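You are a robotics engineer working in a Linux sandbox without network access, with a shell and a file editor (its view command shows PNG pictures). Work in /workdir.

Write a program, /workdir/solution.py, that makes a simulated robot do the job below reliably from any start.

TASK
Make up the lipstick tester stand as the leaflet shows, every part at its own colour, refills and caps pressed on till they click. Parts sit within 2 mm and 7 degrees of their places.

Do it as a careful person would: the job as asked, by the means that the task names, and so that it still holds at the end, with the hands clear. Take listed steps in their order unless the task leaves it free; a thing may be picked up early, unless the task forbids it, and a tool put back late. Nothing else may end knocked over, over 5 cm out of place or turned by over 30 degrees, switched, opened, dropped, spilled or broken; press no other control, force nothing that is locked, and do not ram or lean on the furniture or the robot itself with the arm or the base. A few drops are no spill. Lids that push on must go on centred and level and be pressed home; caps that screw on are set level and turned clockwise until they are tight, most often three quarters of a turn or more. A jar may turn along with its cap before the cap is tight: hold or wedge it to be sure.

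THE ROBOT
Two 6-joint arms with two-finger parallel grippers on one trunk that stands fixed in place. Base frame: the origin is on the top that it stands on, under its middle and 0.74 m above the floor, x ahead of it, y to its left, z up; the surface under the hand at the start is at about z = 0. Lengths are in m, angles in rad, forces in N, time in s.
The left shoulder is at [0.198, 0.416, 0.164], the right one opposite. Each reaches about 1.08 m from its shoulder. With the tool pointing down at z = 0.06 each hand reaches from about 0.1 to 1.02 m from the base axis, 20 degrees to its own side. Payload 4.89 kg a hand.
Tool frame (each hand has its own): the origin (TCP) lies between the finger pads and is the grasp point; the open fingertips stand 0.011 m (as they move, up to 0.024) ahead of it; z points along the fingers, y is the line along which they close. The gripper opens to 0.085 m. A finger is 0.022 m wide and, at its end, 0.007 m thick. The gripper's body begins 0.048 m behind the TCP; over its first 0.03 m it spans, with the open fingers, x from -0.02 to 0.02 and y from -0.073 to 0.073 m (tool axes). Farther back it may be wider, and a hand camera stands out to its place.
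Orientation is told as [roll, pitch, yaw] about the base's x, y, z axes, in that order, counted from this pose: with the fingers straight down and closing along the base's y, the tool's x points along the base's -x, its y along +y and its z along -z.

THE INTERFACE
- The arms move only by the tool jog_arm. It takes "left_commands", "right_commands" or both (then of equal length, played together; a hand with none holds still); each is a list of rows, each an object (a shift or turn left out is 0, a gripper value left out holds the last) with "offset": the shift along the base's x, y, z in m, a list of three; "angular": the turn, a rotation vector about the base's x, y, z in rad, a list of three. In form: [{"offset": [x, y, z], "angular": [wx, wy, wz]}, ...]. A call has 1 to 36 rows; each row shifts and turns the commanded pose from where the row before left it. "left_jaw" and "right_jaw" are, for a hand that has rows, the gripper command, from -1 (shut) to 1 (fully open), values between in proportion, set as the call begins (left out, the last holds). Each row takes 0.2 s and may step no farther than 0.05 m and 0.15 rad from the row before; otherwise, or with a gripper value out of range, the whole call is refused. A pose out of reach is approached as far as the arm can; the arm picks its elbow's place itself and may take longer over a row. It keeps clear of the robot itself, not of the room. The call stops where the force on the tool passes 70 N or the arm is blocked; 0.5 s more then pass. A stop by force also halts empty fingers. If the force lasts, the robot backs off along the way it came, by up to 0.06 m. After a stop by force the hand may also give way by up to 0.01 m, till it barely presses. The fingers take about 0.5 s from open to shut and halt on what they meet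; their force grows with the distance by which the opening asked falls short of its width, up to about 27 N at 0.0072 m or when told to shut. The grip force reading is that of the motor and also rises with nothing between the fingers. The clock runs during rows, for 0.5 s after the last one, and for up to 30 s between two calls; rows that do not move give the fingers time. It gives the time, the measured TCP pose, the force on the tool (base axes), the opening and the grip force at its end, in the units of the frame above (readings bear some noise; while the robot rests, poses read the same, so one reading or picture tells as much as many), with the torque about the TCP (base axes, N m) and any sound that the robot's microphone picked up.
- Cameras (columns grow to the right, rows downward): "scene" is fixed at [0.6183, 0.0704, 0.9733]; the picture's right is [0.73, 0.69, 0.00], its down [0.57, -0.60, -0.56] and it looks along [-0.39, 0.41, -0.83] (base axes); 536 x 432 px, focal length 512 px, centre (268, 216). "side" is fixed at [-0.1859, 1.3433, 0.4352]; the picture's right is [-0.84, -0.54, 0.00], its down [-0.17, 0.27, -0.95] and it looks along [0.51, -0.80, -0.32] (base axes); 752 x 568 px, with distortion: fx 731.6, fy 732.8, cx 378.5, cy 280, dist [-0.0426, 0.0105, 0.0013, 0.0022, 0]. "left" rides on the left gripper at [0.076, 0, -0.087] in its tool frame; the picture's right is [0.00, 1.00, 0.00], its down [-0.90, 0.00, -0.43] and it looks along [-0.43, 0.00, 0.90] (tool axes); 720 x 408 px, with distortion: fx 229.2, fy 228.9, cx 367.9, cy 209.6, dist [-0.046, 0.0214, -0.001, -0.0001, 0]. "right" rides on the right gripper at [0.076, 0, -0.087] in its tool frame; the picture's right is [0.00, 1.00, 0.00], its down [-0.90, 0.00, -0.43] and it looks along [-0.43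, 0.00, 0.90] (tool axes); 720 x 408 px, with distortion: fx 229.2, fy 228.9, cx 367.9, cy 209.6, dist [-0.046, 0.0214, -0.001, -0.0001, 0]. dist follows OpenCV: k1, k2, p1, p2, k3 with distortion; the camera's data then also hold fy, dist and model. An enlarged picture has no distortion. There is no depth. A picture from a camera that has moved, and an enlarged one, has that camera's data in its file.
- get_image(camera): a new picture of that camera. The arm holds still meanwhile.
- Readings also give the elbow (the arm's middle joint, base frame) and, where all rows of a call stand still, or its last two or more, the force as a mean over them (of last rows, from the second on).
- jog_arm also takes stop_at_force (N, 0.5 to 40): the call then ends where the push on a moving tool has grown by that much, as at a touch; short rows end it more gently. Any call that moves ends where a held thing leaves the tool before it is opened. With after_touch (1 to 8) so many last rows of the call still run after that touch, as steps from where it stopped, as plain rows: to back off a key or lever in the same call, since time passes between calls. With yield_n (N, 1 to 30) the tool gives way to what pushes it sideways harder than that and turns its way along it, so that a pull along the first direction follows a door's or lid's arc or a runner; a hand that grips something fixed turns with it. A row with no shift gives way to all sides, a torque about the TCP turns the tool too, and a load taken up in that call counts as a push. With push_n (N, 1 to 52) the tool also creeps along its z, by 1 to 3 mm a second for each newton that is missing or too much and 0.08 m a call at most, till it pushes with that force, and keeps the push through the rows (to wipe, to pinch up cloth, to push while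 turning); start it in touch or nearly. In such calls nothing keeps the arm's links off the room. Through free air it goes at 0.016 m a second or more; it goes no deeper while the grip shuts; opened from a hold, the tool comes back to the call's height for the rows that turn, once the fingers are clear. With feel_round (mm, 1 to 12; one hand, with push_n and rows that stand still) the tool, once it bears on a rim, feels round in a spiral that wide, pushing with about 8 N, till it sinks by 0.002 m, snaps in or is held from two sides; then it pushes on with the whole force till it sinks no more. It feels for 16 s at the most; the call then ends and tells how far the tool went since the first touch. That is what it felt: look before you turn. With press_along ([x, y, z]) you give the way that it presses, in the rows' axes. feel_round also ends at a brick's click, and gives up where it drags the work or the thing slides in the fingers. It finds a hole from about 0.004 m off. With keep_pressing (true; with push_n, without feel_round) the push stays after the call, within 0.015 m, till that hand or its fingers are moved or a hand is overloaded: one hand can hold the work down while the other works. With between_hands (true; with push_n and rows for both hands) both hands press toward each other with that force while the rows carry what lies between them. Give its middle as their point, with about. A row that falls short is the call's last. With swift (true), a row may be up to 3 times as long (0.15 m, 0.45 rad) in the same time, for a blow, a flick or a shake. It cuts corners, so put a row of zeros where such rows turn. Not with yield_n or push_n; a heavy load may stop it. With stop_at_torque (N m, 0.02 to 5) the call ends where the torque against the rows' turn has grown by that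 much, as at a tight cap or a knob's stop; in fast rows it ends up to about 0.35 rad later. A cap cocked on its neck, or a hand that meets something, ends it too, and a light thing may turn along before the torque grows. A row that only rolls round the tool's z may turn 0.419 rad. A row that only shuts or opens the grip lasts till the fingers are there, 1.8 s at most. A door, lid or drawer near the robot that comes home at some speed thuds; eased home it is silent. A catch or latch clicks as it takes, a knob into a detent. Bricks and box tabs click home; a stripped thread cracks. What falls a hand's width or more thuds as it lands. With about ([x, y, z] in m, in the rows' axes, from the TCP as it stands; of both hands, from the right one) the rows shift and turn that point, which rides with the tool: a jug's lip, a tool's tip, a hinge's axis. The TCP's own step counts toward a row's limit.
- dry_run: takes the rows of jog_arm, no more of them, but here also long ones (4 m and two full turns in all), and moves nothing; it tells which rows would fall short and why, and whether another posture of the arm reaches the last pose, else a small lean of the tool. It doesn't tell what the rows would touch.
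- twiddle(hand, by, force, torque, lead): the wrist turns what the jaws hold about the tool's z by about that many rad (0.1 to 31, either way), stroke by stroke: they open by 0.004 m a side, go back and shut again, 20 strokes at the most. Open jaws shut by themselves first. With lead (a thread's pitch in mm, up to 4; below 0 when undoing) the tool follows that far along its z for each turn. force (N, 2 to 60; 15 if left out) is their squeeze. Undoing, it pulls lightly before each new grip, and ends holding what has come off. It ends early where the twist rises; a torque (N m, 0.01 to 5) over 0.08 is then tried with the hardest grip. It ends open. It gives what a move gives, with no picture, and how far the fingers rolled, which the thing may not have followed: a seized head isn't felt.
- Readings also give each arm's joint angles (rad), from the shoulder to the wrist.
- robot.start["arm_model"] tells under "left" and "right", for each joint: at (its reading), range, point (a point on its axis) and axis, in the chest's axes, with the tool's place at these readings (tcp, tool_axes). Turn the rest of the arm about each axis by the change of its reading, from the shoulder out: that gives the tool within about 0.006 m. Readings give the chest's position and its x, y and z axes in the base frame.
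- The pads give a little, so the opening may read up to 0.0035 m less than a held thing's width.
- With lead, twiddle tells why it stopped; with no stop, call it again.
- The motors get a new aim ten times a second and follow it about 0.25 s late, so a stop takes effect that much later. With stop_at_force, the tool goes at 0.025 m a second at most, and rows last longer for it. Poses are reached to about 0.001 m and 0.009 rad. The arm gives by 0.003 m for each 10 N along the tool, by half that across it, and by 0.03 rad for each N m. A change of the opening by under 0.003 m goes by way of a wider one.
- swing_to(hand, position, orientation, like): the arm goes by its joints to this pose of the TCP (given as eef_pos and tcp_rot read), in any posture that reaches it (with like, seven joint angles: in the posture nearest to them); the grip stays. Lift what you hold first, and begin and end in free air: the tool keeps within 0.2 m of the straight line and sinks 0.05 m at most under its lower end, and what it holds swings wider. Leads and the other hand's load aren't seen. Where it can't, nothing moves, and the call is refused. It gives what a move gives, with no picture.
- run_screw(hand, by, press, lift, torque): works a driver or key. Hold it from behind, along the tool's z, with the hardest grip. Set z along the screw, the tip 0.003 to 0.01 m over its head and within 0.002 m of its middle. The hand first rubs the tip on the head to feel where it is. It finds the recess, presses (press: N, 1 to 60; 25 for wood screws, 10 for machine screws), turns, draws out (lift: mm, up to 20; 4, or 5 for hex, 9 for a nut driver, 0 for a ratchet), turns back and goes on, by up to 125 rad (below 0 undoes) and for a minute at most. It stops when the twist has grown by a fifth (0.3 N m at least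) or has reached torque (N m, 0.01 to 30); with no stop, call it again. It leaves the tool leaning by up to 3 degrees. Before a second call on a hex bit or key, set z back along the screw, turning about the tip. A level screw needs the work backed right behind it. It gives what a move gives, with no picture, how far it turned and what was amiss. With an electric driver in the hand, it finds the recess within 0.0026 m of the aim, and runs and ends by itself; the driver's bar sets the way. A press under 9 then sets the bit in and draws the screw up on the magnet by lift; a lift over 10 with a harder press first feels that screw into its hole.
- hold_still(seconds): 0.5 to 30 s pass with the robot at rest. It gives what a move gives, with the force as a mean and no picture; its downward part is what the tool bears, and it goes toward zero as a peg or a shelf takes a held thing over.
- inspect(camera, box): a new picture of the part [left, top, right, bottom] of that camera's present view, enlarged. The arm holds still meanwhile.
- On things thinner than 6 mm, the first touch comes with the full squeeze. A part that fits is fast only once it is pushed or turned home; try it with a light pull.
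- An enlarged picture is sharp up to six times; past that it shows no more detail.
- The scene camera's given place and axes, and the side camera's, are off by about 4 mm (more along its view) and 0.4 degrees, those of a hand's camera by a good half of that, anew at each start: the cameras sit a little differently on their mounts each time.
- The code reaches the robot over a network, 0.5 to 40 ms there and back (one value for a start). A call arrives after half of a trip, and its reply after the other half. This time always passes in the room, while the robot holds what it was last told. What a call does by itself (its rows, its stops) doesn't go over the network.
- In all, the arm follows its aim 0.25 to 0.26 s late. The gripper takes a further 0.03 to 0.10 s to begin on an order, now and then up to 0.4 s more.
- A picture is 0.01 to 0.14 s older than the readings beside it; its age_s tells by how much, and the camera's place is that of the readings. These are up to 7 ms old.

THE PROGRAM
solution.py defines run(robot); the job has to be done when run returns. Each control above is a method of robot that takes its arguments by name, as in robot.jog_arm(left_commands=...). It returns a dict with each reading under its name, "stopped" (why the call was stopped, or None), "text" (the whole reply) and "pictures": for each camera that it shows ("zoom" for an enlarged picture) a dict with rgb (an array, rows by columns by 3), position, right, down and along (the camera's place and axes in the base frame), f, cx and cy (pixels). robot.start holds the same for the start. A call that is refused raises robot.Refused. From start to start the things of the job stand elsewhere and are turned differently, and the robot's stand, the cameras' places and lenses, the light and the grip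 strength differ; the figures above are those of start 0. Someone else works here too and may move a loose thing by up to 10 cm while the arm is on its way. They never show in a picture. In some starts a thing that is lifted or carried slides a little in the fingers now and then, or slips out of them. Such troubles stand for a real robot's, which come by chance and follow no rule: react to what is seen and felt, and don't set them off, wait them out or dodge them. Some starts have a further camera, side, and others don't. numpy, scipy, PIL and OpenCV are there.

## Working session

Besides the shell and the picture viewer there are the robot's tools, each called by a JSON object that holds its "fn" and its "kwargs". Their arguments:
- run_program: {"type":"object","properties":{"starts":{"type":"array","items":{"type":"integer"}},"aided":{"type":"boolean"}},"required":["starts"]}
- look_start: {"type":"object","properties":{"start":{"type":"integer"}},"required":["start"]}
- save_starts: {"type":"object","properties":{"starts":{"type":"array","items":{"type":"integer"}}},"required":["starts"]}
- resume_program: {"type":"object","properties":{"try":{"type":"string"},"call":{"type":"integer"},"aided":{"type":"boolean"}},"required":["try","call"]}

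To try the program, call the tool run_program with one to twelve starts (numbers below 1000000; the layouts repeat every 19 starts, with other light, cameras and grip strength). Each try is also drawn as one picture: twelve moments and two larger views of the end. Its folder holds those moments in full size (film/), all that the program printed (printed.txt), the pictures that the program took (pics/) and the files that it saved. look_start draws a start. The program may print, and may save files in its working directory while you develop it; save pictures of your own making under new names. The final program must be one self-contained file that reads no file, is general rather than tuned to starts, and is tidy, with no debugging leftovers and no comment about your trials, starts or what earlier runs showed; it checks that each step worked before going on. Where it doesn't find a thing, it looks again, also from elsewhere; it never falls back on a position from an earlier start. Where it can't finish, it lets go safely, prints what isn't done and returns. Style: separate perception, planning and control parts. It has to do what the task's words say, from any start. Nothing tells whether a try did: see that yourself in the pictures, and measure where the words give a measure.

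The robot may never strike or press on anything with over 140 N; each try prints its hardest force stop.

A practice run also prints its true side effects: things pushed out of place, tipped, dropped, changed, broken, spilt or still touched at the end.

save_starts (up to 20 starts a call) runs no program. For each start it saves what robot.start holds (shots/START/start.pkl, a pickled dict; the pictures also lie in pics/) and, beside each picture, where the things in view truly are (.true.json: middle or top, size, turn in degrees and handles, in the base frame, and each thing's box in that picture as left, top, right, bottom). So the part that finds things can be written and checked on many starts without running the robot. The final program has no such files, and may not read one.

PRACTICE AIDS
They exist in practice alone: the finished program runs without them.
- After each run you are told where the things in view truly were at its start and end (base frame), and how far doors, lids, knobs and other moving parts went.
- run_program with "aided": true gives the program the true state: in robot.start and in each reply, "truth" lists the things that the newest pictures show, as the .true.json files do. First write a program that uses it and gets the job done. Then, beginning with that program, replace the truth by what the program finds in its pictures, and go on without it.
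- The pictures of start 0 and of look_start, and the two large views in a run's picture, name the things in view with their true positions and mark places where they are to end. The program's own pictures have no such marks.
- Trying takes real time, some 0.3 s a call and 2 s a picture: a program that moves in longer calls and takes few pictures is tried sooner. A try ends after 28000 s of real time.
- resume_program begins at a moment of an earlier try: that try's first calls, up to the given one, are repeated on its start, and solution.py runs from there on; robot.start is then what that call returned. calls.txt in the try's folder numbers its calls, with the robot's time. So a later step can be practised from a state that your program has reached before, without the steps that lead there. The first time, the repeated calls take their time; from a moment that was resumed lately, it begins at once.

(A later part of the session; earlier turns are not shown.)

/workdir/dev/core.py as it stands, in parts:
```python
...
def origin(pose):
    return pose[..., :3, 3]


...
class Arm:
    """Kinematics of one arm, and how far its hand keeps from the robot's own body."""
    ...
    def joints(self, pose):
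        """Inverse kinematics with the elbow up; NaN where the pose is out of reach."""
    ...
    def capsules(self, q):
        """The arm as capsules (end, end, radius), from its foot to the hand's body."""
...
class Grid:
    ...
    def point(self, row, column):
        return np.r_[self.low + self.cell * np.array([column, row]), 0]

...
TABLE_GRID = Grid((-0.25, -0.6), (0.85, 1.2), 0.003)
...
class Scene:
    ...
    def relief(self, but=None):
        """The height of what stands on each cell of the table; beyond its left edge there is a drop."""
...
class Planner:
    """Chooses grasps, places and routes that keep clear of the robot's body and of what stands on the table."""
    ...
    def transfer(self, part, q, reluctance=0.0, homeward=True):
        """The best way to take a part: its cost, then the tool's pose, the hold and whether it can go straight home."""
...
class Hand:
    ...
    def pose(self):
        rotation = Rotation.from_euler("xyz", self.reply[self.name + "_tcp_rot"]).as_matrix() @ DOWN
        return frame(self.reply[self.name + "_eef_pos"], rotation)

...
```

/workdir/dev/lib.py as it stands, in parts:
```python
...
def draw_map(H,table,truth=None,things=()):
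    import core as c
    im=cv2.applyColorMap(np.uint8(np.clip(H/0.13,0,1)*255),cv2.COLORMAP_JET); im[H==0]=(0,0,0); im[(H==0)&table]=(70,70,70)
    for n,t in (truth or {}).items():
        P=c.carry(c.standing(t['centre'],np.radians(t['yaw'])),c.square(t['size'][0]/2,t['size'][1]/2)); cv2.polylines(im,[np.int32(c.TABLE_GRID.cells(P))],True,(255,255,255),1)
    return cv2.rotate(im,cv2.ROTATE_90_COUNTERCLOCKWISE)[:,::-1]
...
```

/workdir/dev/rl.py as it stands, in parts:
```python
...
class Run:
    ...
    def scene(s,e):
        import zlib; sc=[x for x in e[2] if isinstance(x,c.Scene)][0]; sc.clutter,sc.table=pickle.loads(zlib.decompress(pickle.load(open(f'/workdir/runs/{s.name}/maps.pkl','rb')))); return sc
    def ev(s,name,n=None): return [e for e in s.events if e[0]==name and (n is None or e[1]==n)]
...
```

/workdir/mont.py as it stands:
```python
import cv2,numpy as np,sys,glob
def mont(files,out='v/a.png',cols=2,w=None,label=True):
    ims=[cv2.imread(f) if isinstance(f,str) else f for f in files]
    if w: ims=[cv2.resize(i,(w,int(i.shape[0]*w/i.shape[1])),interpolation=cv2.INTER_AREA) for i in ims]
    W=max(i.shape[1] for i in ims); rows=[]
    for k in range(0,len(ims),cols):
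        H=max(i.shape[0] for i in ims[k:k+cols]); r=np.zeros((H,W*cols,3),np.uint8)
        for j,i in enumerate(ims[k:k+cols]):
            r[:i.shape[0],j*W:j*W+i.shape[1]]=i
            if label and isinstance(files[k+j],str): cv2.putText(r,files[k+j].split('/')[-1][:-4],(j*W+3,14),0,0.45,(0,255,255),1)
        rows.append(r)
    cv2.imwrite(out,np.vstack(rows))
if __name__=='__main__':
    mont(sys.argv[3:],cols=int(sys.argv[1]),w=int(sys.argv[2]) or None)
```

```bash
cd /workdir; cat src/g_hand.py; cat dev/lib.py; cat dev/rec.py; cat dev/lg.sh
```

```text
# ======================================================================================
# Control
# ======================================================================================

# Lengths of a row of jog_arm.
FAST, GENTLE, SLOW, CREEP = 0.045, 0.02, 0.005, 0.001

# The idle arm's first five joints.
PARKED = np.array([0.5, 0.0, 1.05, 2.62, np.pi / 2])


class Trouble(Exception):
    """A step did not go as planned; the robot has to look again."""


class Hand:
    """One arm with its gripper and its camera."""

    def __init__(self, robot, name):
        self.robot, self.name, self.arm = robot, name, Arm(name, robot.start)
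        self.reply, self.clicked = robot.start, False
        self.aim = self.pose
        self.camera = Camera(robot.start["pictures"][name], self.pose)

    @property
    def pose(self):
        rotation = Rotation.from_euler("xyz", self.reply[self.name + "_tcp_rot"]).as_matrix() @ DOWN
        return frame(self.reply[self.name + "_eef_pos"], rotation)

    @property
    def q(self):
        return np.array(self.reply[self.name + "_joint angles"])[Arm.JOINTS]

    @property
    def opening(self):
        return self.reply[self.name + "_gripper_width"]

    @property
    def force(self):
        return np.array(self.reply[self.name + "_force"])

    def play(self, rows, **options):
        """Runs rows of jog_arm; tells whether they ran to their end."""
        for first in range(0, len(rows), 36):
            try:
                self.reply = self.robot.jog_arm(**{self.name + "_commands": rows[first:first + 36]}, **options)
            except self.robot.Refused as refusal:
                self.aim = self.pose
                raise Trouble("a move was refused") from refusal
            self.clicked |= any(sound in str(self.reply.get("heard")) for sound in ("snap", "click"))
            if self.reply["stopped"] or any("out of reach" in key for key in self.reply):
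                self.aim = self.pose
                return False
        return True

    def rows_along(self, path, step):
        """Rows of even length that lead from the present aim through the poses of a path."""
        poses = np.concatenate([self.aim[None], path])
        shifts, turns = np.diff(origin(poses), axis=0), rotvec(axes(poses[1:]) @ np.swapaxes(axes(poses[:-1]), 1, 2))
        done = np.r_[0, np.cumsum(np.maximum(norm(shifts) / step, norm(turns) / min(0.14, 0.03 + 4 * step)) + 1e-9)]
        at = np.interp(np.linspace(0, done[-1], int(done[-1]) + 2), done, np.arange(len(poses)))
        leg = np.minimum(at.astype(int), len(path) - 1)
        share = (at - leg)[:, None]
        places, rotations = origin(poses[leg]) + share * shifts[leg], turn(share * turns[leg]) @ axes(poses[leg])
        self.aim = path[-1]
        offsets, spins = np.diff(places, axis=0), rotvec(rotations[1:] @ np.swapaxes(rotations[:-1], 1, 2))
        return [{"offset": offset.tolist(), "angular": spin.tolist()} for offset, spin in zip(offsets, spins)]

    def travel(self, legs):
        """Moves through free air, gently on the legs up and down and fast across; tells whether it arrived."""
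        rows = []
        for k, leg in enumerate(legs):
            rows += self.rows_along(leg, FAST if k == 1 else GENTLE) + [{}]
        miss = norm(origin(self.pose) - origin(self.aim)) if self.play(rows) else np.inf
        if miss > 0.003:
            self.aim = self.pose
        return miss < 0.012

    def swing(self, *goals):
        """Moves through free air by the joints."""
        stops = self.arm.joints(np.array([self.aim, *goals]))
        path = self.arm.links(np.concatenate([np.linspace(a, b, 30)[1:] for a, b in zip(stops, stops[1:])]))["pose"]
        return self.play(self.rows_along(path, FAST) + [{}])

    def shift_to(self, goal, step, **options):
        """Moves straight to a pose, and learns from where the tool ends how it follows its aim."""
        arrived = self.play(self.rows_along(goal[None], step), **options)
        miss = origin(self.pose) - origin(goal)
        if arrived and step <= SLOW and norm(self.force) < 4:
            self.aim = frame(origin(goal) + (0.3 if norm(miss) < 0.003 else 1) * miss, axes(self.pose))
        return arrived

    def feel_round(self):
        """With the held part bearing on a rim, feels round for the hole."""
        self.play([{}] * 3, push_n=8, feel_round=5, press_along=[0, 0, -1])
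        self.aim = self.pose

    def drag(self, path):
        """Leads the tool through some poses while it presses down on what lies under it, and lifts it off."""
        self.play([{}] * 3 + self.rows_along(path, 2 * SLOW), push_n=14, press_along=[0, 0, -1], stop_at_force=25)
        self.play([{"offset": [0, 0, GENTLE]}] * 2 + [{}])
        self.aim = self.pose

    def set_opening(self, opening):
        self.play([{}, {}], **{self.name + "_jaw": float(np.clip(2 * opening / FULL_OPENING - 1, -1, 1))})

    def view(self, points=None):
        """A new picture: the whole one, or enlarged round some points of the room."""
        if points is None:
            picture = self.robot.get_image(camera=self.name)["pictures"][self.name]
        else:
            picture = self.robot.inspect(camera=self.name, box=self.box_round(points))["pictures"]["zoom"]
        return View(picture, self.pose, self.opening, self.camera, self.arm.capsules(self.q)[:5])

    def box_round(self, points):
        """The part of the camera's picture that holds some points of the room."""
        picture = self.robot.start["pictures"][self.name]
        size = np.array(picture["rgb"].shape[1::-1])
        inside = carry(np.linalg.inv(self.pose), points) - CAMERA_EYE
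        seen = inside @ self.camera.mount
        pixels = picture["f"] * seen[:, :2] / np.maximum(seen[:, 2:], 0.02) + (picture["cx"], picture["cy"])
        low, high = np.clip(pixels.min(0) - 14, 0, size), np.clip(pixels.max(0) + 14, 0, size)
        half = size / 2 * np.clip(((high - low) / size).max(), 0.33, 0.95)
        middle = np.clip((low + high) / 2, half, size - half)
        return [int(v) for v in np.r_[middle - half, middle + half]]
import sys,pickle,cv2,glob,numpy as np
sys.path.insert(0,'/workdir')
from mont import mont
np.set_printoptions(precision=4,suppress=True,linewidth=170)
def load(f):
    D=pickle.load(open(f,'rb'))
    for p in D['pics']: p['rgb']=cv2.imdecode(p.pop('png'),1)
    return D
def survey(s): return load(sorted(glob.glob(f'/workdir/runs/*_start{s}/survey.pkl'))[-1])
def bgr(p,g=1.): return (255*(p['rgb'][...,::-1]/255.)**g).astype('u1')
def views_of(D,pics=None):
    from core import Camera,View,Arm
    arm=Arm('left',D['start'])
    P=pics or [p for p in D['pics'][4:] if p['cam']=='left']
    cam=Camera(P[0],P[0]['tool']); V=[View(p,p['tool'],p['w'],cam,arm.capsules(arm.joints(p['tool']))[:5]) for p in P]; cam.balance(V); return cam,V
def tname(t): return {'case':'%s lipstick case','cap':'%s-topped cap','refill':'%s lipstick refill','sign':'%scream header sign','stand':'%sblack tester stand'}[t.kind]%t.colour
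def overlay(view,things,others=(),reach=0.001,k=1,crop=None,g=0.7):
    from core import Edges,carry
    im=cv2.resize((255*(view.rgb[...,::-1]/255.)**g).astype('u1'),None,fx=k,fy=k,interpolation=cv2.INTER_CUBIC); allp=[]
    for t in things:
        e=Edges(t,view,reach,[o for o in others if o is not t]); P=view.project(carry(t.pose,e.points)); er=e.errors(t.pose); allp.append(view.project(t.corners))
        for p,w,r in zip(P,e.weights/e.trust,er):
            cv2.circle(im,tuple(np.int32(((p+.5)*k-.5)*16)),16,(0,255,0) if w>.4 and abs(r)<2 else (0,0,255),-1,cv2.LINE_AA,4)
    if crop:
        c=(np.concatenate(allp).min(0)+np.concatenate(allp).max(0))/2*k; x,y=np.clip(c-np.array(crop)/2,0,np.maximum(0,np.array(im.shape[1::-1])-crop)).astype(int); im=im[y:y+crop[1],x:x+crop[0]]
    return im
def perceive(s):
    import core as c
    D=survey(s); cam,V=views_of(D); stand,cols=c.find_stand(V)
    stand=c.calibrate(cam,stand,c.best_views(V,stand.middle,6))
    rack=c.find_rack(V); return D,cam,V,stand,cols,c.find_parts(V,c.Scene(stand,cols,None,None,rack)),c.find_sign(V)
def draw_map(H,table,truth=None,things=()):
    import core as c
    im=cv2.applyColorMap(np.uint8(np.clip(H/0.13,0,1)*255),cv2.COLORMAP_JET); im[H==0]=(0,0,0); im[(H==0)&table]=(70,70,70)
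    for n,t in (truth or {}).items():
        P=c.carry(c.standing(t['centre'],np.radians(t['yaw'])),c.square(t['size'][0]/2,t['size'][1]/2)); cv2.polylines(im,[np.int32(c.TABLE_GRID.cells(P))],True,(255,255,255),1)
    return cv2.rotate(im,cv2.ROTATE_90_COUNTERCLOCKWISE)[:,::-1]
import core as _c
_c.Thing.name = property(lambda self: f"{self.colour} {self.kind}".strip())


# ---- practice recorder
import pickle, time as _time, traceback
LOG, CALLS, TRUTH, EVENTS = [], [], {}, []
def _tn(t): return {'case':'%s lipstick case','cap':'%s-topped cap','refill':'%s lipstick refill','sign':'%scream header sign','stand':'%sblack tester stand'}[t.kind]%t.colour
def _f(v, k=1000, d=1): return '(' + ' '.join(('%.' + str(d) + 'f') % (k * x) for x in v) + ')'
def _log(*a, loud=False):
    line = '#%d %.0fs ' % (len(CALLS), next((x[2]['time'] for x in CALLS[::-1] if 'time' in x[2]), 0)) + ' '.join(map(str, a)); LOG.append(line)
    if loud: print(line)
class _Rec:
    def __init__(self, robot): self.robot, self.start, self.Refused = robot, robot.start, robot.Refused
    def __getattr__(self, name):
        def call(**k):
            r = getattr(self.robot, name)(**k); s = dict(r)
            s['pictures'] = {c: dict(p, rgb=cv2.imencode('.jpg', p['rgb'], [cv2.IMWRITE_JPEG_QUALITY, 98, cv2.IMWRITE_JPEG_SAMPLING_FACTOR, cv2.IMWRITE_JPEG_SAMPLING_FACTOR_444])[1]) for c, p in (r.get('pictures') or {}).items()}
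            CALLS.append((name, k, s))
            for t in r.get('truth', []) or []: TRUTH[t['name']] = t
            if name == 'jog_arm' and (r['stopped'] or r.get('heard') or 'stop_at_force' in k or 'push_n' in k):
                _log('  jog', {a: b for a, b in k.items() if 'commands' not in a}, _f(r['left_eef_pos']), 'F', _f(r['left_force'], 1), 'w%.1f' % (1e3 * r['left_gripper_width']), r.get('heard') or '', (r['stopped'] or '').replace('stopped in row', 'STOP').replace('(left hand): ', '').replace('the force on the tool changed by as much as was asked', 'touch').split(';')[0][:110], [x for x in r if ' ' in x and 'joint' not in x and 'chest' not in x and 'stop' not in x] or '')
            return r
        return call
def _err(t):
    T = TRUTH.get(_tn(t))
    return 'err ' + _f(t.middle - T['centre']) + ' tilt %.0f/%d' % (np.degrees(t.tilt), T['tilt']) if T else ''
def _watch(name, show):
    fn = globals()[name]
    def w(*a, **k):
        r = fn(*a, **k); _log(' ', name, show(r, *a))
        views = [x for y in a for x in (y if isinstance(y, list) else [y]) if isinstance(x, View)]
        if views:
            EVENTS.append((name, len(CALLS), [replace(x, clutter=None, table=None, loose=dict(x.loose), seated=set(x.seated), rejected=list(x.rejected)) if isinstance(x, Scene) else None if isinstance(x, (View, list)) else x for x in a],
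                       r, (views[0].tool, views[0].opening, dict(vars(views[0].camera))), dict(TRUTH), [(v.call, v.tool, v.opening) for v in views]))
        return r
    globals()[name] = w
_vinit = View.__init__
def _vi(self, *a): _vinit(self, *a); self.call = len(CALLS)
View.__init__ = _vi
def _d(r, t): return 'None' if r is None else '%s s%.2f d%s a%s %s' % (r.name, r.score, _f(r.middle - t.middle), _f(rotvec(axes(r.pose) @ axes(t.pose).T), 57.3), _err(r))
for n in ('see_loose', 'see_held', 'see_gripped'): _watch(n, lambda r, p, *a: _d(r, p))
_watch('see_stand', lambda r, v, s, *a: 'same' if r is s.stand else _d(r, s.stand)); _watch('locate_stand', lambda r, v, s: _d(r, s.stand))
_watch('see_seated', lambda r, k, v, s: '%d %s' % (len(v), _d(r, s.seat(*k))))
_ps = lambda ps: '; '.join('%s %.2f %s' % (p.name, p.score, _err(p) or _f(p.middle, 1, 3) + ' t%.0f' % np.degrees(p.tilt)) for p in ps if p)
_watch('find_parts', lambda r, *a: _ps(r)); _watch('find_sign', lambda r, *a: _ps([r])); _watch('find_fallen_sign', lambda r, v, *a: '%d views ' % len(v) + _ps([r]) + (' at ' + _f(r.middle, 1, 3) + ' up %.0f' % np.degrees(bearing(r.pose[:3, 2])) if r else ''))
def _method(cls, name, show=None, loud=False):
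    fn = getattr(cls, name)
    def w(self, *a, **k):
        if not show: _log(name, [x for x in a if isinstance(x, tuple)] or '', loud=loud)
        r = fn(self, *a, **k)
        if show: _log(' ', name, show(self, r, *a))
        return r
    setattr(cls, name, w)
for n in ('bring_home', 'line_up', 'press_home', 'release', 'review', 'stand_views', 'find_stand_again', 'set_down', 'search', 'slide_sign', 'make_room'): _method(Job, n)
_method(Hand, 'feel_round', loud=True)
_method(Planner, 'transfer', lambda s, r, p, *a: 'c%.1f' % r[0] + (' lean %.0f doubt %.1f direct %s' % (r[1][1].lean, r[1][1].doubt, r[1][2]) if r[1] else ''))
def _surveyed(s, r):
    import zlib; pickle.dump(zlib.compress(pickle.dumps((s.scene.clutter, s.scene.table))), open('maps.pkl', 'wb'))
    return 'cam %s %s' % (_f(s.hand.camera.offset - s.hand.camera.told), _f(s.hand.camera.twist))
_method(Job, 'first_survey', _surveyed)
def _tinit(self, *a): Exception.__init__(self, *a); _log('TROUBLE', *a, loud=sum('TROUBLE' in l for l in LOG) < 5)
Trouble.__init__ = _tinit
_run = run
def run(robot):
    t0 = _time.process_time()
    try: _run(_Rec(robot))
    except Exception: print(traceback.format_exc()[-900:])
    finally:
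        import resource; _log('end cpu %.0f rss %d' % (_time.process_time() - t0, resource.getrusage(0).ru_maxrss // 1024), loud=True); open('log.txt', 'w').write('\n'.join(LOG) + '\n')
        def plain(x):
            if isinstance(x, (Thing, Scene)): return (type(x).__name__, {k: plain(v) for k, v in vars(x).items()})
            if isinstance(x, dict): return {k: plain(v) for k, v in x.items()}
            return type(x)(plain(v) for v in x) if isinstance(x, (list, tuple)) else x
        pickle.dump(dict(calls=CALLS, events=plain(EVENTS), start=dict(robot.start)), open('rec.pkl', 'wb'))
_watch('leads', lambda r, k, v, s: ' '.join(_f(origin(x.pose)[:2], 1, 3) for x in r[:6]) + ' | true ' + str([(TRUTH[n]['centre'], TRUTH[n]['tilt']) for n in TRUTH if n == _tn(Thing(*k, None))]))

_eh = Job.empty_hand
def _empty(self):
    import sys
    if not isinstance(sys.exc_info()[1], Trouble) or sys.exc_info()[1].__cause__: _log('FAULT', traceback.format_exc()[-700:], loud=True)
    _eh(self)
Job.empty_hand = _empty
Thing.name = property(lambda self: f"{self.colour} {self.kind}".strip())
#!/bin/sh
# lg.sh RUN FROM TO : log lines in a range of calls
awk -v a=$2 -v b=$3 '{n=substr($1,2)+0; if(n>=a&&n<=b) print}' /workdir/runs/$1/log.txt | sed "s/{'stop_at_force': \([0-9.]*\)}/f\1/; s/  */ /g; s/ tilt / t/" | cut -c1-${4:-170}
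```

```bash
cd /workdir; cat > dev/q1.py <<'E'
from rl import *
from lib import draw_map
R=Run('033_start171'); e=R.ev('find_parts')[-1]; sc=R.scene(e)
print(e[1], sc.loose.keys(), sc.seated)
p=sc.loose[('refill','orange')]; print(p.pose.round(3), p.middle)
H=sc.relief(('refill','orange'))
im=draw_map(H,sc.table)
ims=[im]
for n in ('026_start133','031_start152'):
    try:
        R2=Run(n); e2=R2.ev('find_parts')[0]; s2=R2.scene(e2); ims.append(draw_map(s2.clutter,s2.table))
    except Exception as x: print(n,x)
print(im.shape)
cv2.imwrite('/workdir/v/a.png',np.hstack(ims))
E
cd dev; OMP_NUM_THREADS=1 python3 q1.py; ls ../runs | tail -50 | tr '\n' ' '
```

```text
273 dict_keys([('cap', 'pink'), ('refill', 'orange'), ('cap', 'orange'), ('cap', 'purple'), ('cap', 'red'), ('sign', '')]) {('refill', 'pink'), ('refill', 'purple'), ('case', 'red'), ('case', 'pink'), ('case', 'purple'), ('case', 'orange'), ('refill', 'red')}
[[ 0.057  0.883 -0.465  0.065]
 [ 0.108 -0.469 -0.877  0.296]
 [-0.993  0.    -0.122  0.013]
 [ 0.     0.     0.     1.   ]] [0.0507 0.2684 0.0094]
(367, 600, 3)
026_start135 026_start136 026_start139 027_start132 028_start132 029_start140 029_start141 029_start142 029_start143 029_start144 029_start145 029_start146 029_start147 029_start148 029_start149 030_start150 030_start151 030_start152 030_start153 030_start154 030_start155 030_start156 030_start157 030_start158 030_start159 031_start150 031_start152 031_start159 032_start160 032_start161 032_start162 032_start163 032_start164 032_start165 032_start166 032_start167 032_start168 032_start169 033_start170 033_start171 033_start172 033_start173 033_start174 033_start175 033_start176 033_start177 033_start178 033_start179 033_start180 033_start181 
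```

```bash
cd /workdir; cat src/a_base.py
```

```text
"""Makes up the lipstick tester stand: four cases, four refills, four caps and the header sign.

The file has four parts: the model of the robot and the job, perception, planning and control.
"""
import contextlib
import copy
import functools
import itertools
from collections import Counter
from dataclasses import dataclass, field, replace

import cv2
import numpy as np
from scipy import ndimage
from scipy.optimize import linear_sum_assignment
from scipy.spatial.transform import Rotation

# ======================================================================================
# Model: geometry, the robot and the things of the job
# ======================================================================================

X, Y, Z = np.eye(3)
DOWN = np.diag([-1.0, 1.0, -1.0])


def turn(vector):
    """Rotation matrix of a rotation vector."""
    return Rotation.from_rotvec(vector).as_matrix()


def rotvec(matrix):
    return Rotation.from_matrix(matrix).as_rotvec()


def norm(v):
    return np.linalg.norm(v, axis=-1)


def unit(v):
    return v / np.maximum(norm(v), 1e-12)[..., None]


def dot(a, b):
    return (a * b).sum(-1)


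def wrap(angle, period=2 * np.pi):
    return (angle + period / 2) % period - period / 2


def combinations(*values):
    """Flat arrays that together run through all combinations of some values."""
    return [a.ravel() for a in np.meshgrid(*values)]


def heading(angle):
    """Level unit vector that points at this angle."""
    return np.stack([np.cos(angle), np.sin(angle), np.zeros_like(angle)], -1)


def bearing(v):
    return np.arctan2(v[..., 1], v[..., 0])


def frame(position=(0, 0, 0), rotation=np.eye(3)):
    """Poses are 4 x 4 matrices; most functions also take stacks of them."""
    position, rotation = np.asarray(position, float), np.asarray(rotation, float)
    pose = np.zeros(np.broadcast_shapes(position.shape[:-1], rotation.shape[:-2]) + (4, 4))
    pose[..., :3, :3], pose[..., :3, 3], pose[..., 3, 3] = rotation, position, 1
    return pose


def origin(pose):
    return pose[..., :3, 3]


def axes(pose):
    return pose[..., :3, :3]


def shifted(pose, offset):
    return frame(origin(pose) + offset, axes(pose))


def carry(pose, points):
    """Points (n x 3) given in the frame of a pose, in the base frame."""
    return points @ np.swapaxes(axes(pose), -1, -2) + origin(pose)[..., None, :]


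def between(a, b, count):
    """Poses on the straight way from a (left out) to b."""
    steps = np.arange(1, count + 1)[:, None] / count
    return frame(origin(a) + steps * (origin(b) - origin(a)), turn(steps * rotvec(axes(b) @ axes(a).T)) @ axes(a))


def segment_distance(points, a, b):
    share = np.clip(dot(points - a, b - a) / dot(b - a, b - a), 0, 1)
    return norm(points - a - share[..., None] * (b - a))


def pointing_down(position, yaw):
    """Tool pose with the fingers straight down and the camera looking toward this heading."""
    return frame(position, turn(np.multiply.outer(yaw, Z)) @ DOWN)


def square(half_x, half_y, x=0.0, y=0.0):
    return np.array([(x + a * half_x, y + b * half_y, 0) for a, b in ((1, 1), (-1, 1), (-1, -1), (1, -1))])


def circle(radius, corners=32):
    return radius * heading(np.arange(corners) * 2 * np.pi / corners)


class Prism:
    """A convex ring drawn up along z, with the paint of its side and of its ends."""

    def __init__(self, ring, low, high, side=None, ends=None):
        self.ring, self.low, self.high, self.side, self.ends = ring, low, high, side, ends
        self.points = np.concatenate([ring + low * Z, ring + high * Z])
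        self.outward = unit(np.cross(np.roll(ring, -1, 0) - ring, Z))
        self.normals, self.bounds = np.r_[self.outward, [-Z, Z]], np.r_[dot(self.outward, ring), -low, high]

    def skin(self, spacing):
        """Points spread over the surface."""
        rim = np.concatenate([np.linspace(a, b, int(norm(b - a) / spacing) + 1, endpoint=False)
                              for a, b in zip(self.ring, np.roll(self.ring, -1, 0))])
        levels = np.linspace(self.low, self.high, int((self.high - self.low) / spacing) + 2)
        return np.concatenate([rim + z * Z for z in levels] + [(rim[::2] + self.ring.mean(0)) / 2 + self.high * Z])

    def hides(self, eye, points, margin):
        """Whether the solid, grown by a margin, stands between the eye and each point."""
        start, end = self.normals @ eye - self.bounds - margin, points @ self.normals.T - self.bounds - margin
        share = start / np.where(start == end, 1e-12, start - end)
        enter = np.where(start > 0, np.where(end < 0, share, 2), 0).max(1)
        leave = np.where(end > 0, np.where(start < 0, share, -1), 1).min(1)
        return enter < leave

    def edges(self, eye):
        """The edges that face the eye, each as its start, its end and a direction into the painted face (or 0)."""
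        ring, ahead = self.ring, np.roll(self.ring, -1, 0)
        facing = (dot(eye - ring, self.outward) > 0) & bool(self.side)
        found = []
        for level, up in ((self.high, 1), (self.low, -1)):
            end_seen = bool(self.ends) and up * (eye[2] - level) > 0
            for k in np.flatnonzero(facing | end_seen):
                inward = 0 * Z if facing[k] and end_seen else -up * Z if facing[k] else -self.outward[k]
                found.append((ring[k] + level * Z, ahead[k] + level * Z, inward))
        for k in np.flatnonzero(facing != np.roll(facing, 1)):
            found.append((ring[k] + self.low * Z, ring[k] + self.high * Z, unit(ring.mean(0) - ring[k])))
        return np.array(found).reshape(-1, 3, 3)


class Plate(Prism):
    """A ring in x and z drawn out along y; it only serves to give edges."""

    def edges(self, eye):
        return super().edges(eye[[0, 2, 1]])[..., [0, 2, 1]]


FULL_OPENING = 0.085
PAD_HALF_WIDTH = 0.011
CAMERA_EYE = np.array([0.076, 0, -0.087])


def tip_reach(opening):
    """How far the fingertips stand ahead of the TCP."""
    return np.sqrt(0.0571 ** 2 - (opening / 2 - 0.0049) ** 2) - 0.0329 + 0.0094 * opening


def hand_solids(opening):
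    """The camera, the gripper's body and its fingers in the tool frame."""
    tip, half = tip_reach(opening), opening / 2
    solids = [Prism(square(0.016, 0.014, 0.082), -0.118, -0.083), Prism(circle(0.040, 12), -0.16, -0.078),
              Prism(square(0.015, 0.069), -0.092, -0.078), Prism(square(0.0105, 0.02, -0.0455), -0.12, -0.085),
              Prism(square(0.02, 0.02), -0.078, -0.06)]
    for side in (-1, 1):
        for width, inner, outer, back, front in ((0.011, half, half + 0.008, tip - 0.010, tip),
                                                 (0.011, half, half + 0.015, tip - 0.036, tip - 0.010),
                                                 (0.018, half + 0.004, half + 0.030, tip - 0.052, tip - 0.036),
                                                 (0.020, 0.004, min(0.073, half + 0.05), -0.078, tip - 0.060)):
            solids.append(Prism(square(width, (outer - inner) / 2, 0, side * (outer + inner) / 2), back, front))
    return solids


class Arm:
    """Kinematics of one arm, and how far its hand keeps from the robot's own body."""

    JOINTS = [0, 1, 3, 4, 5, 6]

    def __init__(self, name, start):
        model, chest = start["arm_model"][name], np.array(start["chest position"])
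        points = np.array(model["point"])[self.JOINTS] + chest
        spins = np.array(model["axis"])[self.JOINTS]
        self.limits = np.array(model["range"])[self.JOINTS]
        self.sense, self.base = np.sign(spins[0, 2]), points[0]
        side = self.sense * spins[1]
        self.shoulder_out, self.elbow_out, self.wrist_out = (points[[1, 2, 4]] - points[0]) @ side
        self.upper, self.fore = (norm(v - (v @ side) * side) for v in np.diff(points[1:4], axis=0))
        to_tool = np.array(model["tcp"]) + chest - points[4]
        self.wrist, self.tool = abs(to_tool @ spins[4]), to_tool @ np.array(model["tool_axes"])[2]

    def joints(self, pose):
        """Inverse kinematics with the elbow up; NaN where the pose is out of reach."""
        ahead = pose[..., :3, 2]
        flange = origin(pose) - self.tool * ahead - self.base
        with np.errstate(invalid="ignore"):
            swing = bearing(flange) - self.sense * np.arcsin(self.wrist_out / norm(flange[..., :2]))
            out, across = heading(swing), heading(swing + np.pi / 2)
            link = unit(np.cross(ahead, across))
            wrist = flange - self.wrist * link
            far, high = dot(wrist, out), wrist[..., 2]
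            elbow = np.arccos((far ** 2 + high ** 2 - self.upper ** 2 - self.fore ** 2) / (2 * self.upper * self.fore))
        lift = np.arctan2(far, high) - np.arctan2(self.fore * np.sin(elbow), self.upper + self.fore * np.cos(elbow))
        pitch = wrap(lift + elbow - np.arctan2(-link[..., 2], dot(link, out)) - 1.8) + 1.8
        lean = wrap(np.pi / 2 - np.arctan2(self.sense * dot(ahead, across), dot(ahead, np.cross(across, link))))
        back = -pose[..., :3, 0]
        roll = -self.sense * np.arctan2(dot(back, np.cross(link, ahead)), dot(back, link))
        return np.stack([self.sense * wrap(swing), lift, elbow, pitch, lean, roll], -1)

    def links(self, q):
        """Forward kinematics: the tool's pose and the corner points of the arm."""
        swing = self.sense * q[..., 0]
        out, across = heading(swing), heading(swing + np.pi / 2)
        side = self.sense * across
        lift, lean, roll = q[..., 1:2], q[..., 4:5] - np.pi / 2, -self.sense * q[..., 5:6]
        bend = lift + q[..., 2:3]
        pitch = bend - q[..., 3:4]
        upper = self.upper * (np.cos(lift) * Z + np.sin(lift) * out)
        elbow = self.base + self.elbow_out * side + upper
        wrist1 = elbow + self.fore * (np.cos(bend) * Z + np.sin(bend) * out)
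        wrist2 = wrist1 + (self.wrist_out - self.elbow_out) * side
        link = np.cos(pitch) * out - np.sin(pitch) * Z
        ahead = np.cos(lean) * np.cross(across, link) - np.sin(lean) * side
        first = -np.cos(roll) * link - np.sin(roll) * np.cross(link, ahead)
        flange = wrist2 + self.wrist * link
        pose = frame(flange + self.tool * ahead, np.stack([first, np.cross(ahead, first), ahead], -1))
        return dict(pose=pose, side=side, shoulder=self.base + self.shoulder_out * side, upper=upper,
                    elbow=elbow, wrist1=wrist1, wrist2=wrist2, flange=flange)

    def capsules(self, q):
        """The arm as capsules (end, end, radius), from its foot to the hand's body."""
        k = self.links(q)
        base, shoulder, side = self.base + 0 * k["side"], k["shoulder"], k["side"]
        foot = base * (1, 1, 0)
        return [(foot - 0.01 * Z, foot + 0.044 * Z, 0.092),
                (foot + 0.063 * Z, base + 0.02 * Z, 0.0863),
                (shoulder - 0.1 * side, shoulder + 0.02 * side, 0.0687),
                (shoulder, shoulder + 0.4 * k["upper"], 0.089),
                (shoulder, shoulder + k["upper"], 0.07),
                (shoulder + k["upper"], k["elbow"], 0.07),
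                (k["elbow"], k["wrist1"], 0.055),
                (k["wrist1"] - 0.02 * side, k["wrist2"], 0.055),
                (k["wrist2"], k["flange"], 0.055),
                (k["flange"], origin(k["pose"]) - 0.03 * k["pose"][..., :3, 2], 0.08)]

    def shoulder_gap(self, q, points):
        """Least gap from the shoulder, with the bulge of its housing, and from the upper arm to some points."""
        housing, bulge, upper = (segment_distance(points, a[..., None, :], b[..., None, :]) - r for a, b, r in self.capsules(q)[2:5])
        bulge = np.maximum(bulge + 0.005, self.base[2] - 0.07 - points[..., 2])
        return np.min([housing, bulge, upper], (0, -1), initial=1)

    def clearance(self, q, opening, others=()):
        """Least gap from the hand and wrist to the arm's root and to other capsules; -1 beyond the joints' range."""
        k = self.links(q)
        tip, half = tip_reach(opening), opening / 2
        balls = [(0.0788, 0, -0.1052, 0.0201)] + [(0, 0, z, 0.0551) for z in (-0.1, -0.14, -0.18, -0.22)]
        for s in (-1, 1):
            balls += [(0, s * (half - 0.0028), tip + 0.0035, 0.0024), (0, s * (half + 0.0024), tip - 0.0161, 0.0135),
                      (0, s * (half + 0.0134), tip - 0.0579, 0.0221), (0, s * 0.0398, -0.0797, 0.0289)]
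        balls = np.array(balls)
        link = unit(k["flange"] - k["wrist2"])
        wrist = [k["wrist2"] + d * link for d in (-0.02, 0.02, 0.06, 0.1)]
        wrist += [k["wrist1"] + d * k["side"] for d in (-0.02, 0.03, 0.08)]
        centres = np.concatenate([carry(k["pose"], balls[:, :3]), np.stack(wrist, -2)], -2)
        radii = np.r_[balls[:, 3], [0.0337] * 4, [0.0527] * 3]
        gaps = [(segment_distance(centres, a[..., None, :], b[..., None, :]) - radii).min(-1) - r
                for a, b, r in self.capsules(q)[:4] + list(others)]
        forearm = np.stack([k["elbow"] + d * (k["wrist1"] - k["elbow"]) for d in np.linspace(0, 1, 7)], -2)
        gaps += [segment_distance(forearm, a, b).min(-1) - r - 0.05 for a, b, r in others]
        within = ((q > self.limits[:, 0] + 0.04) & (q < self.limits[:, 1] - 0.04)).all(-1) & (q[..., 2] > 0.3)
        return np.where(within, np.min(gaps, 0), -1.0)


TRUNK = [(0.0 * Z, 0.2 * Z - 0.03 * X, 0.07), (0.2 * Z - 0.045 * X, 0.8 * Z - 0.225 * X, 0.055)]
```

View /workdir/v/a.png

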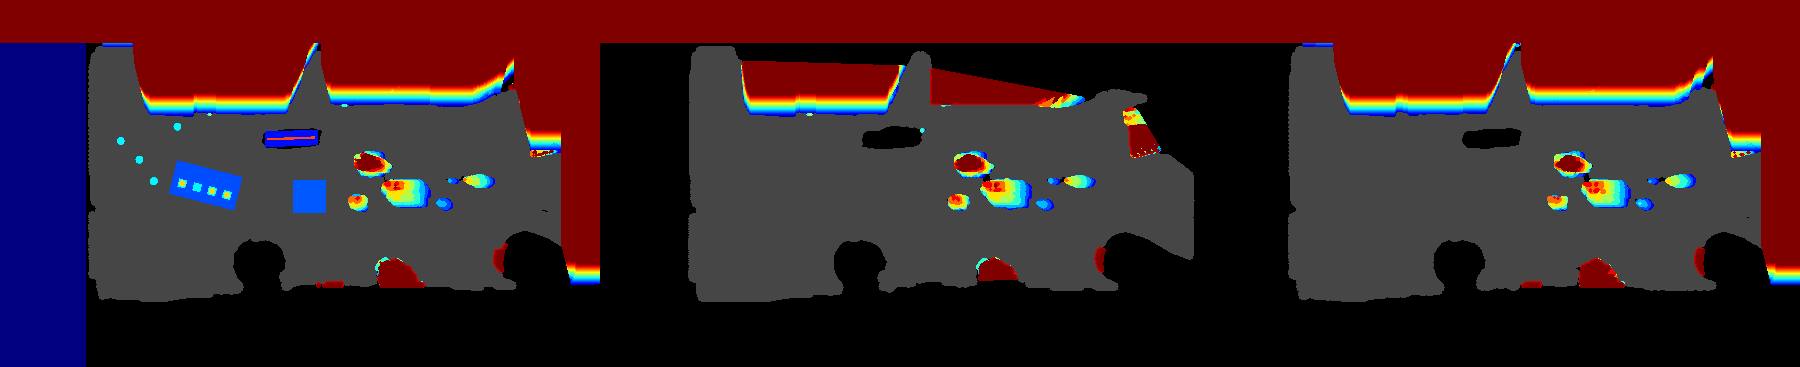

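```bash
cd /workdir; cat > dev/q2.py <<'E'
from rl import *
from lib import draw_map
from scipy import ndimage
R=Run('033_start171'); e=R.ev('find_parts')[-1]; sc=R.scene(e)
key=('refill','orange'); p=sc.loose[key]
arm=c.Arm('left',R.start); ra=c.Arm('right',R.start)
rq=np.array(R.calls[20][2]['right_joint angles'])[c.Arm.JOINTS] if 'right_joint angles' in R.calls[20][2] else np.array(R.calls[21][2]['right_joint angles'])[c.Arm.JOINTS]
others=c.TRUNK+ra.capsules(rq)
q=arm.joints(e[4][0])
lab,n=ndimage.label(sc.clutter>0)
for k in range(1,n+1):
    cells=np.argwhere(lab==k); a,b=c.TABLE_GRID.point(*cells.min(0)),c.TABLE_GRID.point(*cells.max(0)); print(k,len(cells),a[:2].round(3),b[:2].round(3),sc.clutter[lab==k].max())
def tr():
    pl=c.Planner(arm,others,sc,key); r=pl.transfer(p,q); print(r[0], r[1] and (r[1][1].lean,r[1][1].doubt,r[1][2],c.origin(r[1][0]).round(3),r[1][0][:3,2].round(2)))
tr()
for k in range(1,n+1):
    cells=np.argwhere(lab==k); m=c.TABLE_GRID.point(*cells.mean(0))
    if abs(m[0])<0.1 and 0.1<m[1]<0.3: sc.clutter[lab==k]=0; print('removed',k)
tr()
E
cd dev; OMP_NUM_THREADS=1 python3 q2.py; cat ../src/b_things.py | sed -n 1,117p
```

```text
1 62840 [-0.004 -0.6  ] [0.848 1.197] 1.28
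2 259 [ 0.032 -0.324] [ 0.119 -0.282] 0.16657001
3 337 [ 0.287 -0.285] [ 0.326 -0.192] 0.1
4 56 [ 0.299 -0.177] [ 0.314 -0.147] 0.04
5 169 [ 0.218 -0.159] [ 0.254 -0.111] 0.04
6 1209 [ 0.227 -0.093] [0.311 0.054] 0.16084
7 1093 [-0.013 -0.075] [0.077 0.072] 0.23823702
8 793 [0.317 0.024] [0.395 0.135] 0.1887316
9 293 [0.215 0.096] [0.266 0.153] 0.115
10 143 [-0.013  0.168] [0.005 0.231] 0.14365
11 26 [-0.013  0.237] [0.002 0.249] 0.1314316
inf None
removed 10
removed 11
7.18773308554886 (68, np.float64(0.8306294505345408), True, array([0.044, 0.256, 0.028]), array([ 0.23,  0.43, -0.87]))


COLOURS = ("red", "orange", "pink", "purple")
SIGN = ("sign", "")
STEPS = [[(kind, colour) for colour in COLOURS] for kind in ("case", "refill", "cap")] + [[SIGN]]

# In the stand's frame: the wells' spacing, and the rows of the swatches, the wells and the sign's slot.
PITCH, SWATCH_Y, WELL_Y, SLOT_Y = 0.046, -0.038, -0.012, 0.036
STAND_TOP, WELL_FLOOR = 0.026, 0.012

# "display" is the stand with all that is in it, and "spot" a place to be looked at.
HEIGHT = {"stand": STAND_TOP, "case": 0.036, "refill": 0.063, "cap": 0.048, "sign": 0.100,
          "holder": 0.018, "rack": 0.028, "display": 0.1, "spot": 0.04}
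WIDTH = {"case": 0.022, "refill": 0.016, "cap": 0.021, "sign": 0.004}

# The height of a part's foot when it is home, and as it enters its seat.
SEAT = {"case": WELL_FLOOR, "refill": 0.028, "cap": 0.050, "sign": WELL_FLOOR}
MOUTH = {"case": STAND_TOP, "refill": 0.048, "cap": 0.092, "sign": STAND_TOP}

# How loose parts rest: the sign in its holder, a refill in its rack, and the tilt of a refill that lies on its collar.
SIGN_FOOT, RACK_FLOOR = 0.005, 0.008
FLAT_REFILL = np.radians(97)


def slot_x(index):
    return (index - 1.5) * PITCH


# The things as convex solids, from the foot up. A thing's frame lies in the middle of its foot.
SHAPES = {
    "case": [Prism(square(0.011, 0.011), 0, 0.036, "colour", "colour")],
    "refill": [Prism(circle(0.0075), 0, 0.020, "gold", "gold"), Prism(circle(0.0105), 0.020, 0.022, "gold", "gold"),
               Prism(circle(0.008), 0.022, 0.041, "gold", "gold"), Prism(circle(0.0061), 0.041, 0.059, "colour")],
    "cap": [Prism(circle(0.0105), 0, 0.044, "clear"), Prism(circle(0.0097), 0.044, 0.048, "colour")],
    "sign": [Prism(square(0.070, 0.002), 0, 0.100, "pale", "pale")],
    "holder": [Prism(square(0.078, 0.022), 0, 0.018, "brown", "brown")],
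    "rack": [Prism(square(0.048, 0.048), 0, 0.028, "pale", "pale")],
    "stand": [Prism(square(0.100, 0.050), 0, STAND_TOP, "clear", "clear")],
    "display": [Prism(square(0.100, 0.050), 0, 0.1)],
    "spot": [Prism(circle(0.06, 8), 0, 0.04)],
}

# The sign's outline: a square foot and two round upper corners.
SIGN_RING = np.concatenate([[(-0.07, 0, 0), (0.07, 0, 0)],
                            circle(0.01, 24)[:7] + (0.06, 0.09, 0), circle(0.01, 24)[6:13] + (-0.06, 0.09, 0)])

# The solids and painted faces whose edges show sharply in a close picture.
OUTLINES = {
    "case": [Prism(square(0.011, 0.011), 0.0004, 0.0348, "colour", "colour")],
    "refill": [Prism(circle(0.0076), 0.0015, 0.020, "gold", "gold"), *SHAPES["refill"][1:3], Prism(circle(0.0061), 0.0425, 0.059, "colour")],
    "cap": [Prism(circle(0.0106), -0.0003, 0.0406, "clear"), Prism(circle(0.0107), 0.0406, 0.0455, "colour"),
            Prism(circle(0.0091), 0.048, 0.048, None, "colour")],
    "upturned cap": [Prism(circle(0.0106), -0.0003, 0.0406, "plain", "plain")],
    "sign": [Plate(SIGN_RING, -0.002, 0.002, "plain", "plain")],
    "rack": SHAPES["rack"],
    "stand": [Prism(square(0.012, 0.007, slot_x(k), SWATCH_Y), STAND_TOP, STAND_TOP, None, "any") for k in range(4)]
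             + [Prism(square(0.100, 0.050), STAND_TOP, STAND_TOP, None, "clear")],
}


@dataclass(eq=False)
class Thing:
    """A thing at a pose, with a score from 0 to 1 for how well the pictures bear it out."""
    kind: str
    colour: str
    pose: np.ndarray
    score: float = 0.0

    @property
    def key(self):
        return self.kind, self.colour

    @property
    def middle(self):
        return origin(self.pose) + self.pose[:3, 2] * HEIGHT[self.kind] / 2

    @property
    def tilt(self):
        return np.arccos(np.clip(self.pose[2, 2], -1, 1))

    @property
    def outlines(self):
        return OUTLINES["upturned cap" if self.kind == "cap" and self.tilt > 2.8 else self.kind]

    @property
    def corners(self):
        return carry(self.pose, np.concatenate([solid.points for solid in SHAPES[self.kind]]))

    @property
    def ends(self):
        return origin(self.pose), 2 * self.middle - origin(self.pose)

    def skin(self, spacing):
        return carry(self.pose, np.concatenate([solid.skin(spacing) for solid in SHAPES[self.kind]]))

    def contains(self, point, margin):
        inside = carry(np.linalg.inv(self.pose), point[None])[0]
        return any((solid.normals @ inside - solid.bounds).max() < margin for solid in SHAPES[self.kind])

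    def hides(self, eye, points, margin):
        inside = carry(np.linalg.inv(self.pose), np.r_[eye[None], points])
        return np.any([solid.hides(inside[0], inside[1:], margin) for solid in SHAPES[self.kind]], 0)


def standing(position, yaw=0.0):
    return frame(position, turn(np.multiply.outer(yaw, Z)))


def flat_sign(middle, yaw):
    """Pose of the sign as it lies on the table with its top toward this heading."""
    return standing(middle * (1, 1, 0), yaw) @ frame((-HEIGHT["sign"] / 2, 0, WIDTH["sign"] / 2), np.array([Y, Z, X]).T)


def along(foot, axis):
    """Pose of a thing with its axis this way and its y level."""
    across = unit(np.cross(Z, axis)) if abs(axis[2]) < 0.9999 else Y
    return frame(foot, np.stack([np.cross(across, axis), across, axis], -1))
```

```bash
cd /workdir; sed -n 1,200p src/c_see.py
```

```text
# ======================================================================================
# Perception
# ======================================================================================

# The colour that the table has in a balanced picture.
WOOD = np.exp([0.17, 0.0, -0.29])


def ramp(x, start, end):
    """0 up to the start, 1 from the end on, and even between them."""
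    return np.clip((x - start) / (end - start), 0, 1)


def band(x, low, high, soft):
    """1 between two limits and 0 beyond them, with soft flanks."""
    return ramp(x, low - soft, low + soft) * ramp(x, high + soft, high - soft)


class Camera:
    """The hand camera: its seat on the tool and its colour balance, both learnt from its pictures."""

    def __init__(self, picture, tool):
        self.told = self.offset = given_axes(picture).T @ (picture["position"] - origin(tool))
        self.mount, self.twist = axes(tool).T @ given_axes(picture), np.zeros(3)
        self.gain = np.ones(3, np.float32) / 120

    def balance(self, views):
        """Scales the channels so that the wooden table gets one fixed colour."""
        pixels = np.concatenate([v.rgb[:v.rgb.shape[0] // 2:3, ::3].reshape(-1, 3) for v in views]) + 1.0
        warmth = np.log(pixels[:, 0] / pixels[:, 2])
        wood = (warmth > 0.2) & (pixels.sum(1) > 150)
        for _ in range(3):
            wood = (abs(warmth - np.median(warmth[wood])) < 0.12) & (pixels.sum(1) > 150)
        self.gain = np.float32(WOOD / np.median(pixels[wood] / pixels[wood, 1:2], 0) / np.median(pixels[wood, 1]))


def given_axes(picture):
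    u, _, v = np.linalg.svd(np.array([picture["right"], picture["down"], picture["along"]]).T)
    return u @ v


class View:
    """A picture of the hand camera, free of distortion, with soft maps of what each pixel shows."""

    def __init__(self, picture, tool, opening, camera, arm=()):
        self.tool, self.opening, self.camera, self.arm, self.given = tool, opening, camera, arm, given_axes(picture)
        self.lens = np.array([[picture["f"], 0, picture["cx"]], [0, picture.get("fy", picture["f"]), picture["cy"]], [0, 0, 1]])
        self.rgb, self.maps, self.found = np.ascontiguousarray(picture["rgb"]), {}, {}
        if "dist" in picture:
            self.rgb = cv2.undistort(self.rgb, self.lens, np.array(picture["dist"], float))
        self.size = np.array(self.rgb.shape[1::-1])

    @property
    def eye(self):
        return origin(self.tool) + self.given @ self.camera.offset

    @property
    def matrix(self):
        """Takes a point, counted from the eye, to homogeneous pixels."""
        return self.lens @ (self.given @ cv2.Rodrigues(self.camera.twist)[0]).T

    def project(self, points):
        p = (points - self.eye) @ self.matrix.T
        return p[..., :2] / np.maximum(p[..., 2:], 1e-3)

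    def scale(self, point):
        """Pixels per metre at a point."""
        return self.lens[0, 0] / max((point - self.eye) @ self.matrix[2], 1e-3)

    def faces(self, points):
        return ((points - self.eye) @ self.matrix[2]).min() > 0.01

    def rays(self, pixels):
        return unit(np.c_[pixels, np.ones(len(pixels))] @ np.linalg.inv(self.matrix).T)

    def on_level(self, pixels, height):
        rays = self.rays(pixels)
        return self.eye + rays * ((height - self.eye[2]) / np.minimum(rays[:, 2], -1e-3))[:, None]

    def sample(self, name, points):
        """A map's values at points of the room; 0 outside the picture."""
        pixels = self.project(points)
        return ndimage.map_coordinates(self.bytes(name), [pixels[..., 1], pixels[..., 0]], np.float32, order=1) / 255

    def behind_hand(self, points):
        to_tool = np.linalg.inv(self.tool)
        eye, points = carry(to_tool, self.eye[None])[0], carry(to_tool, points)
        return np.any([solid.hides(eye, points, 0.001) for solid in hand_solids(self.opening)[1:]], 0)

    def unhidden(self, points, others, margin):
        """Which points are in the picture, with neither the hand nor one of some things before them."""
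        hidden = np.any([self.behind_hand(points)] + [other.hides(self.eye, points, margin) for other in others], 0)
        return ~hidden & (abs(self.project(points) - self.size / 2) < self.size / 2 - 4).all(1)

    def shows(self, point):
        """Whether a point is in the picture, with neither the hand nor the arm before it."""
        sight = np.linspace(self.eye, point, 20)
        return ((point - self.eye) @ self.matrix[2] > 0.05 and self.sample("open", point[None])[0] > 0.5
                and all(segment_distance(sight, a, b).min() > 0.75 * radius for a, b, radius in self.arm))

    def balanced(self):
        return cv2.GaussianBlur(np.float32(self.rgb), (0, 0), 0.6) * self.camera.gain

    def bytes(self, name):
        if not self.maps:
            self.maps = {name: np.uint8(255 * np.clip(values, 0, 1) + 0.5) for name, values in self.make_maps()}
        return self.maps[name]

    def __getitem__(self, name):
        return self.bytes(name) * np.float32(1 / 255)

    def make_maps(self):
        """For each pixel: how clear of the hand it is, how light, and how like each paint."""
        mask = np.ones(self.rgb.shape[:2], np.float32)
        for solid in hand_solids(self.opening):
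            corners = carry(self.tool, solid.points)
            if self.faces(corners):
                cv2.fillConvexPoly(mask, cv2.convexHull(np.int32(self.project(corners))), 0)
        r, g, b = cv2.split(self.balanced())
        total = r + g + b + 0.1
        hue, strength, light = np.degrees(np.arctan2(b - g, r - g)), np.hypot(b - g, r - g) / total, total / 3
        tint = strength - 0.1 * ramp(hue, 6, 10) * ramp(strength, 0.2, 0.3)
        colours = {
            "red": band(hue, -14, 7, 2) * ramp(strength, 0.17, 0.26),
            "orange": band(hue, -38, -15, 2) * ramp(strength, 0.16, 0.22),
            "pink": band(hue, -2, 26, 3) * band(tint, 0.09, 0.27, 0.025),
            "purple": band(hue, 27, 80, 3) * ramp(strength, 0.06, 0.11)}
        yield from colours.items()
        yield "any", np.max(list(colours.values()), 0)
        yield "open", mask
        yield "light", light / 2
        yield "gold", band(hue, -75, -40, 2) * ramp(strength, 0.15, 0.19)
        yield "table", band(hue, -68, -42, 3) * band(strength, 0.075, 0.15, 0.012) * ramp(light, 0.25, 0.35)
        yield "grey", ramp(strength, 0.085, 0.06)
        yield "pale", ramp(strength, 0.08, 0.06) * ramp(light, 0.5, 0.7)
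        yield "brown", band(hue, -44, -12, 3) * band(strength, 0.055, 0.18, 0.015) * ramp(light, 0.75, 0.6)

    def without(self, outlines):
        """A copy in which the pixels within some outlines in the room tell nothing."""
        view, mask = copy.copy(self), np.ones_like(self.bytes("open"))
        for points in filter(self.faces, outlines):
            cv2.fillConvexPoly(mask, cv2.convexHull(np.int32(self.project(points))), 0)
        view.maps = {name: values if name == "light" else values * mask for name, values in self.maps.items()}
        return view

    def patches(self, colour):
        """The middle pixels of the patches of one colour."""
        if colour not in self.found:
            zoom = max(1, round(self.lens[0, 0] / 230))
            mask = cv2.morphologyEx(np.uint8(self[colour] > 0.5), cv2.MORPH_CLOSE, np.ones((2 * zoom - 1,) * 2, np.uint8))
            mask = cv2.morphologyEx(mask, cv2.MORPH_OPEN, np.ones((3, 3), np.uint8))
            _, _, stats, middles = cv2.connectedComponentsWithStats(mask)
            self.found[colour] = middles[1:][stats[1:, 4] >= 12 * zoom ** 2]
        return self.found[colour]


class Window:
    """The part of a view round one thing, in which its shape is drawn and held against the picture."""

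    def __init__(self, view, thing, margin=0.008):
        self.view, self.scale = view, view.scale(thing.middle)
        pixels = view.project(thing.corners)
        low = np.clip(pixels.min(0) - margin * self.scale, 0, view.size - 2).astype(int)
        high = np.clip(pixels.max(0) + margin * self.scale, low + 2, view.size).astype(int)
        self.step = max(1.0, np.sqrt(np.prod(high - low)) / 45)
        count = np.maximum((high - low) / self.step, 1).astype(int)
        xs, ys = (a + (np.arange(n) + 0.5) * (b - a) / n - 0.5 for a, b, n in zip(low, high, count))
        self.pixels = np.stack(np.meshgrid(xs, ys), -1).reshape(-1, 2)

        def cut(name):
            part = np.float32(view.bytes(name)[low[1]:high[1], low[0]:high[0]]) / 255
            return cv2.resize(part, count.tolist(), interpolation=cv2.INTER_AREA).ravel()
        self.table, self.open = cut("table"), cut("open")
        self.seen = {s.side: cut(thing.colour if s.side == "colour" else s.side) for s in SHAPES[thing.kind] if s.side != "clear"}
        self.weight = np.sqrt(np.clip(sum(self.seen.values()) + self.table, 0.2 * self.open, 1))

    def outside(self, points):
        """Signed distance of each pixel from the outline of a convex solid, in pixels."""
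        hull = cv2.convexHull(np.float32(self.view.project(points)))[:, 0]
        sides = np.roll(hull, -1, 0) - hull
        normals = unit(np.stack([sides[:, 1], -sides[:, 0]], -1))
        return (self.pixels @ normals.T - dot(hull, normals)).max(1)

    def draw(self, kind, pose, blur):
        """How much of each pixel each paint covers."""
        solids = [(carry(pose, solid.points), solid.side) for solid in SHAPES[kind]]
        solids.sort(key=lambda solid: -abs((solid[0].mean(0) - self.view.eye) @ pose[:3, 2]))
        cover = {paint: 0.0 for _, paint in solids}
        for points, paint in solids:
            inside = np.clip(0.5 - self.outside(points) / (1.5 * self.step + blur * self.scale), 0, 1)
            cover = {p: c * (1 - inside) + inside * (p == paint) for p, c in cover.items()}
        return cover

    def mismatch(self, kind, pose, blur):
        cover = self.draw(kind, pose, blur)
        terms = [self.weight * (cover[paint] - seen) * (0.6 if paint == "gold" else 1) for paint, seen in self.seen.items()]
        return np.concatenate(terms + [0.4 * self.table * cover.get("clear", 0)])
```

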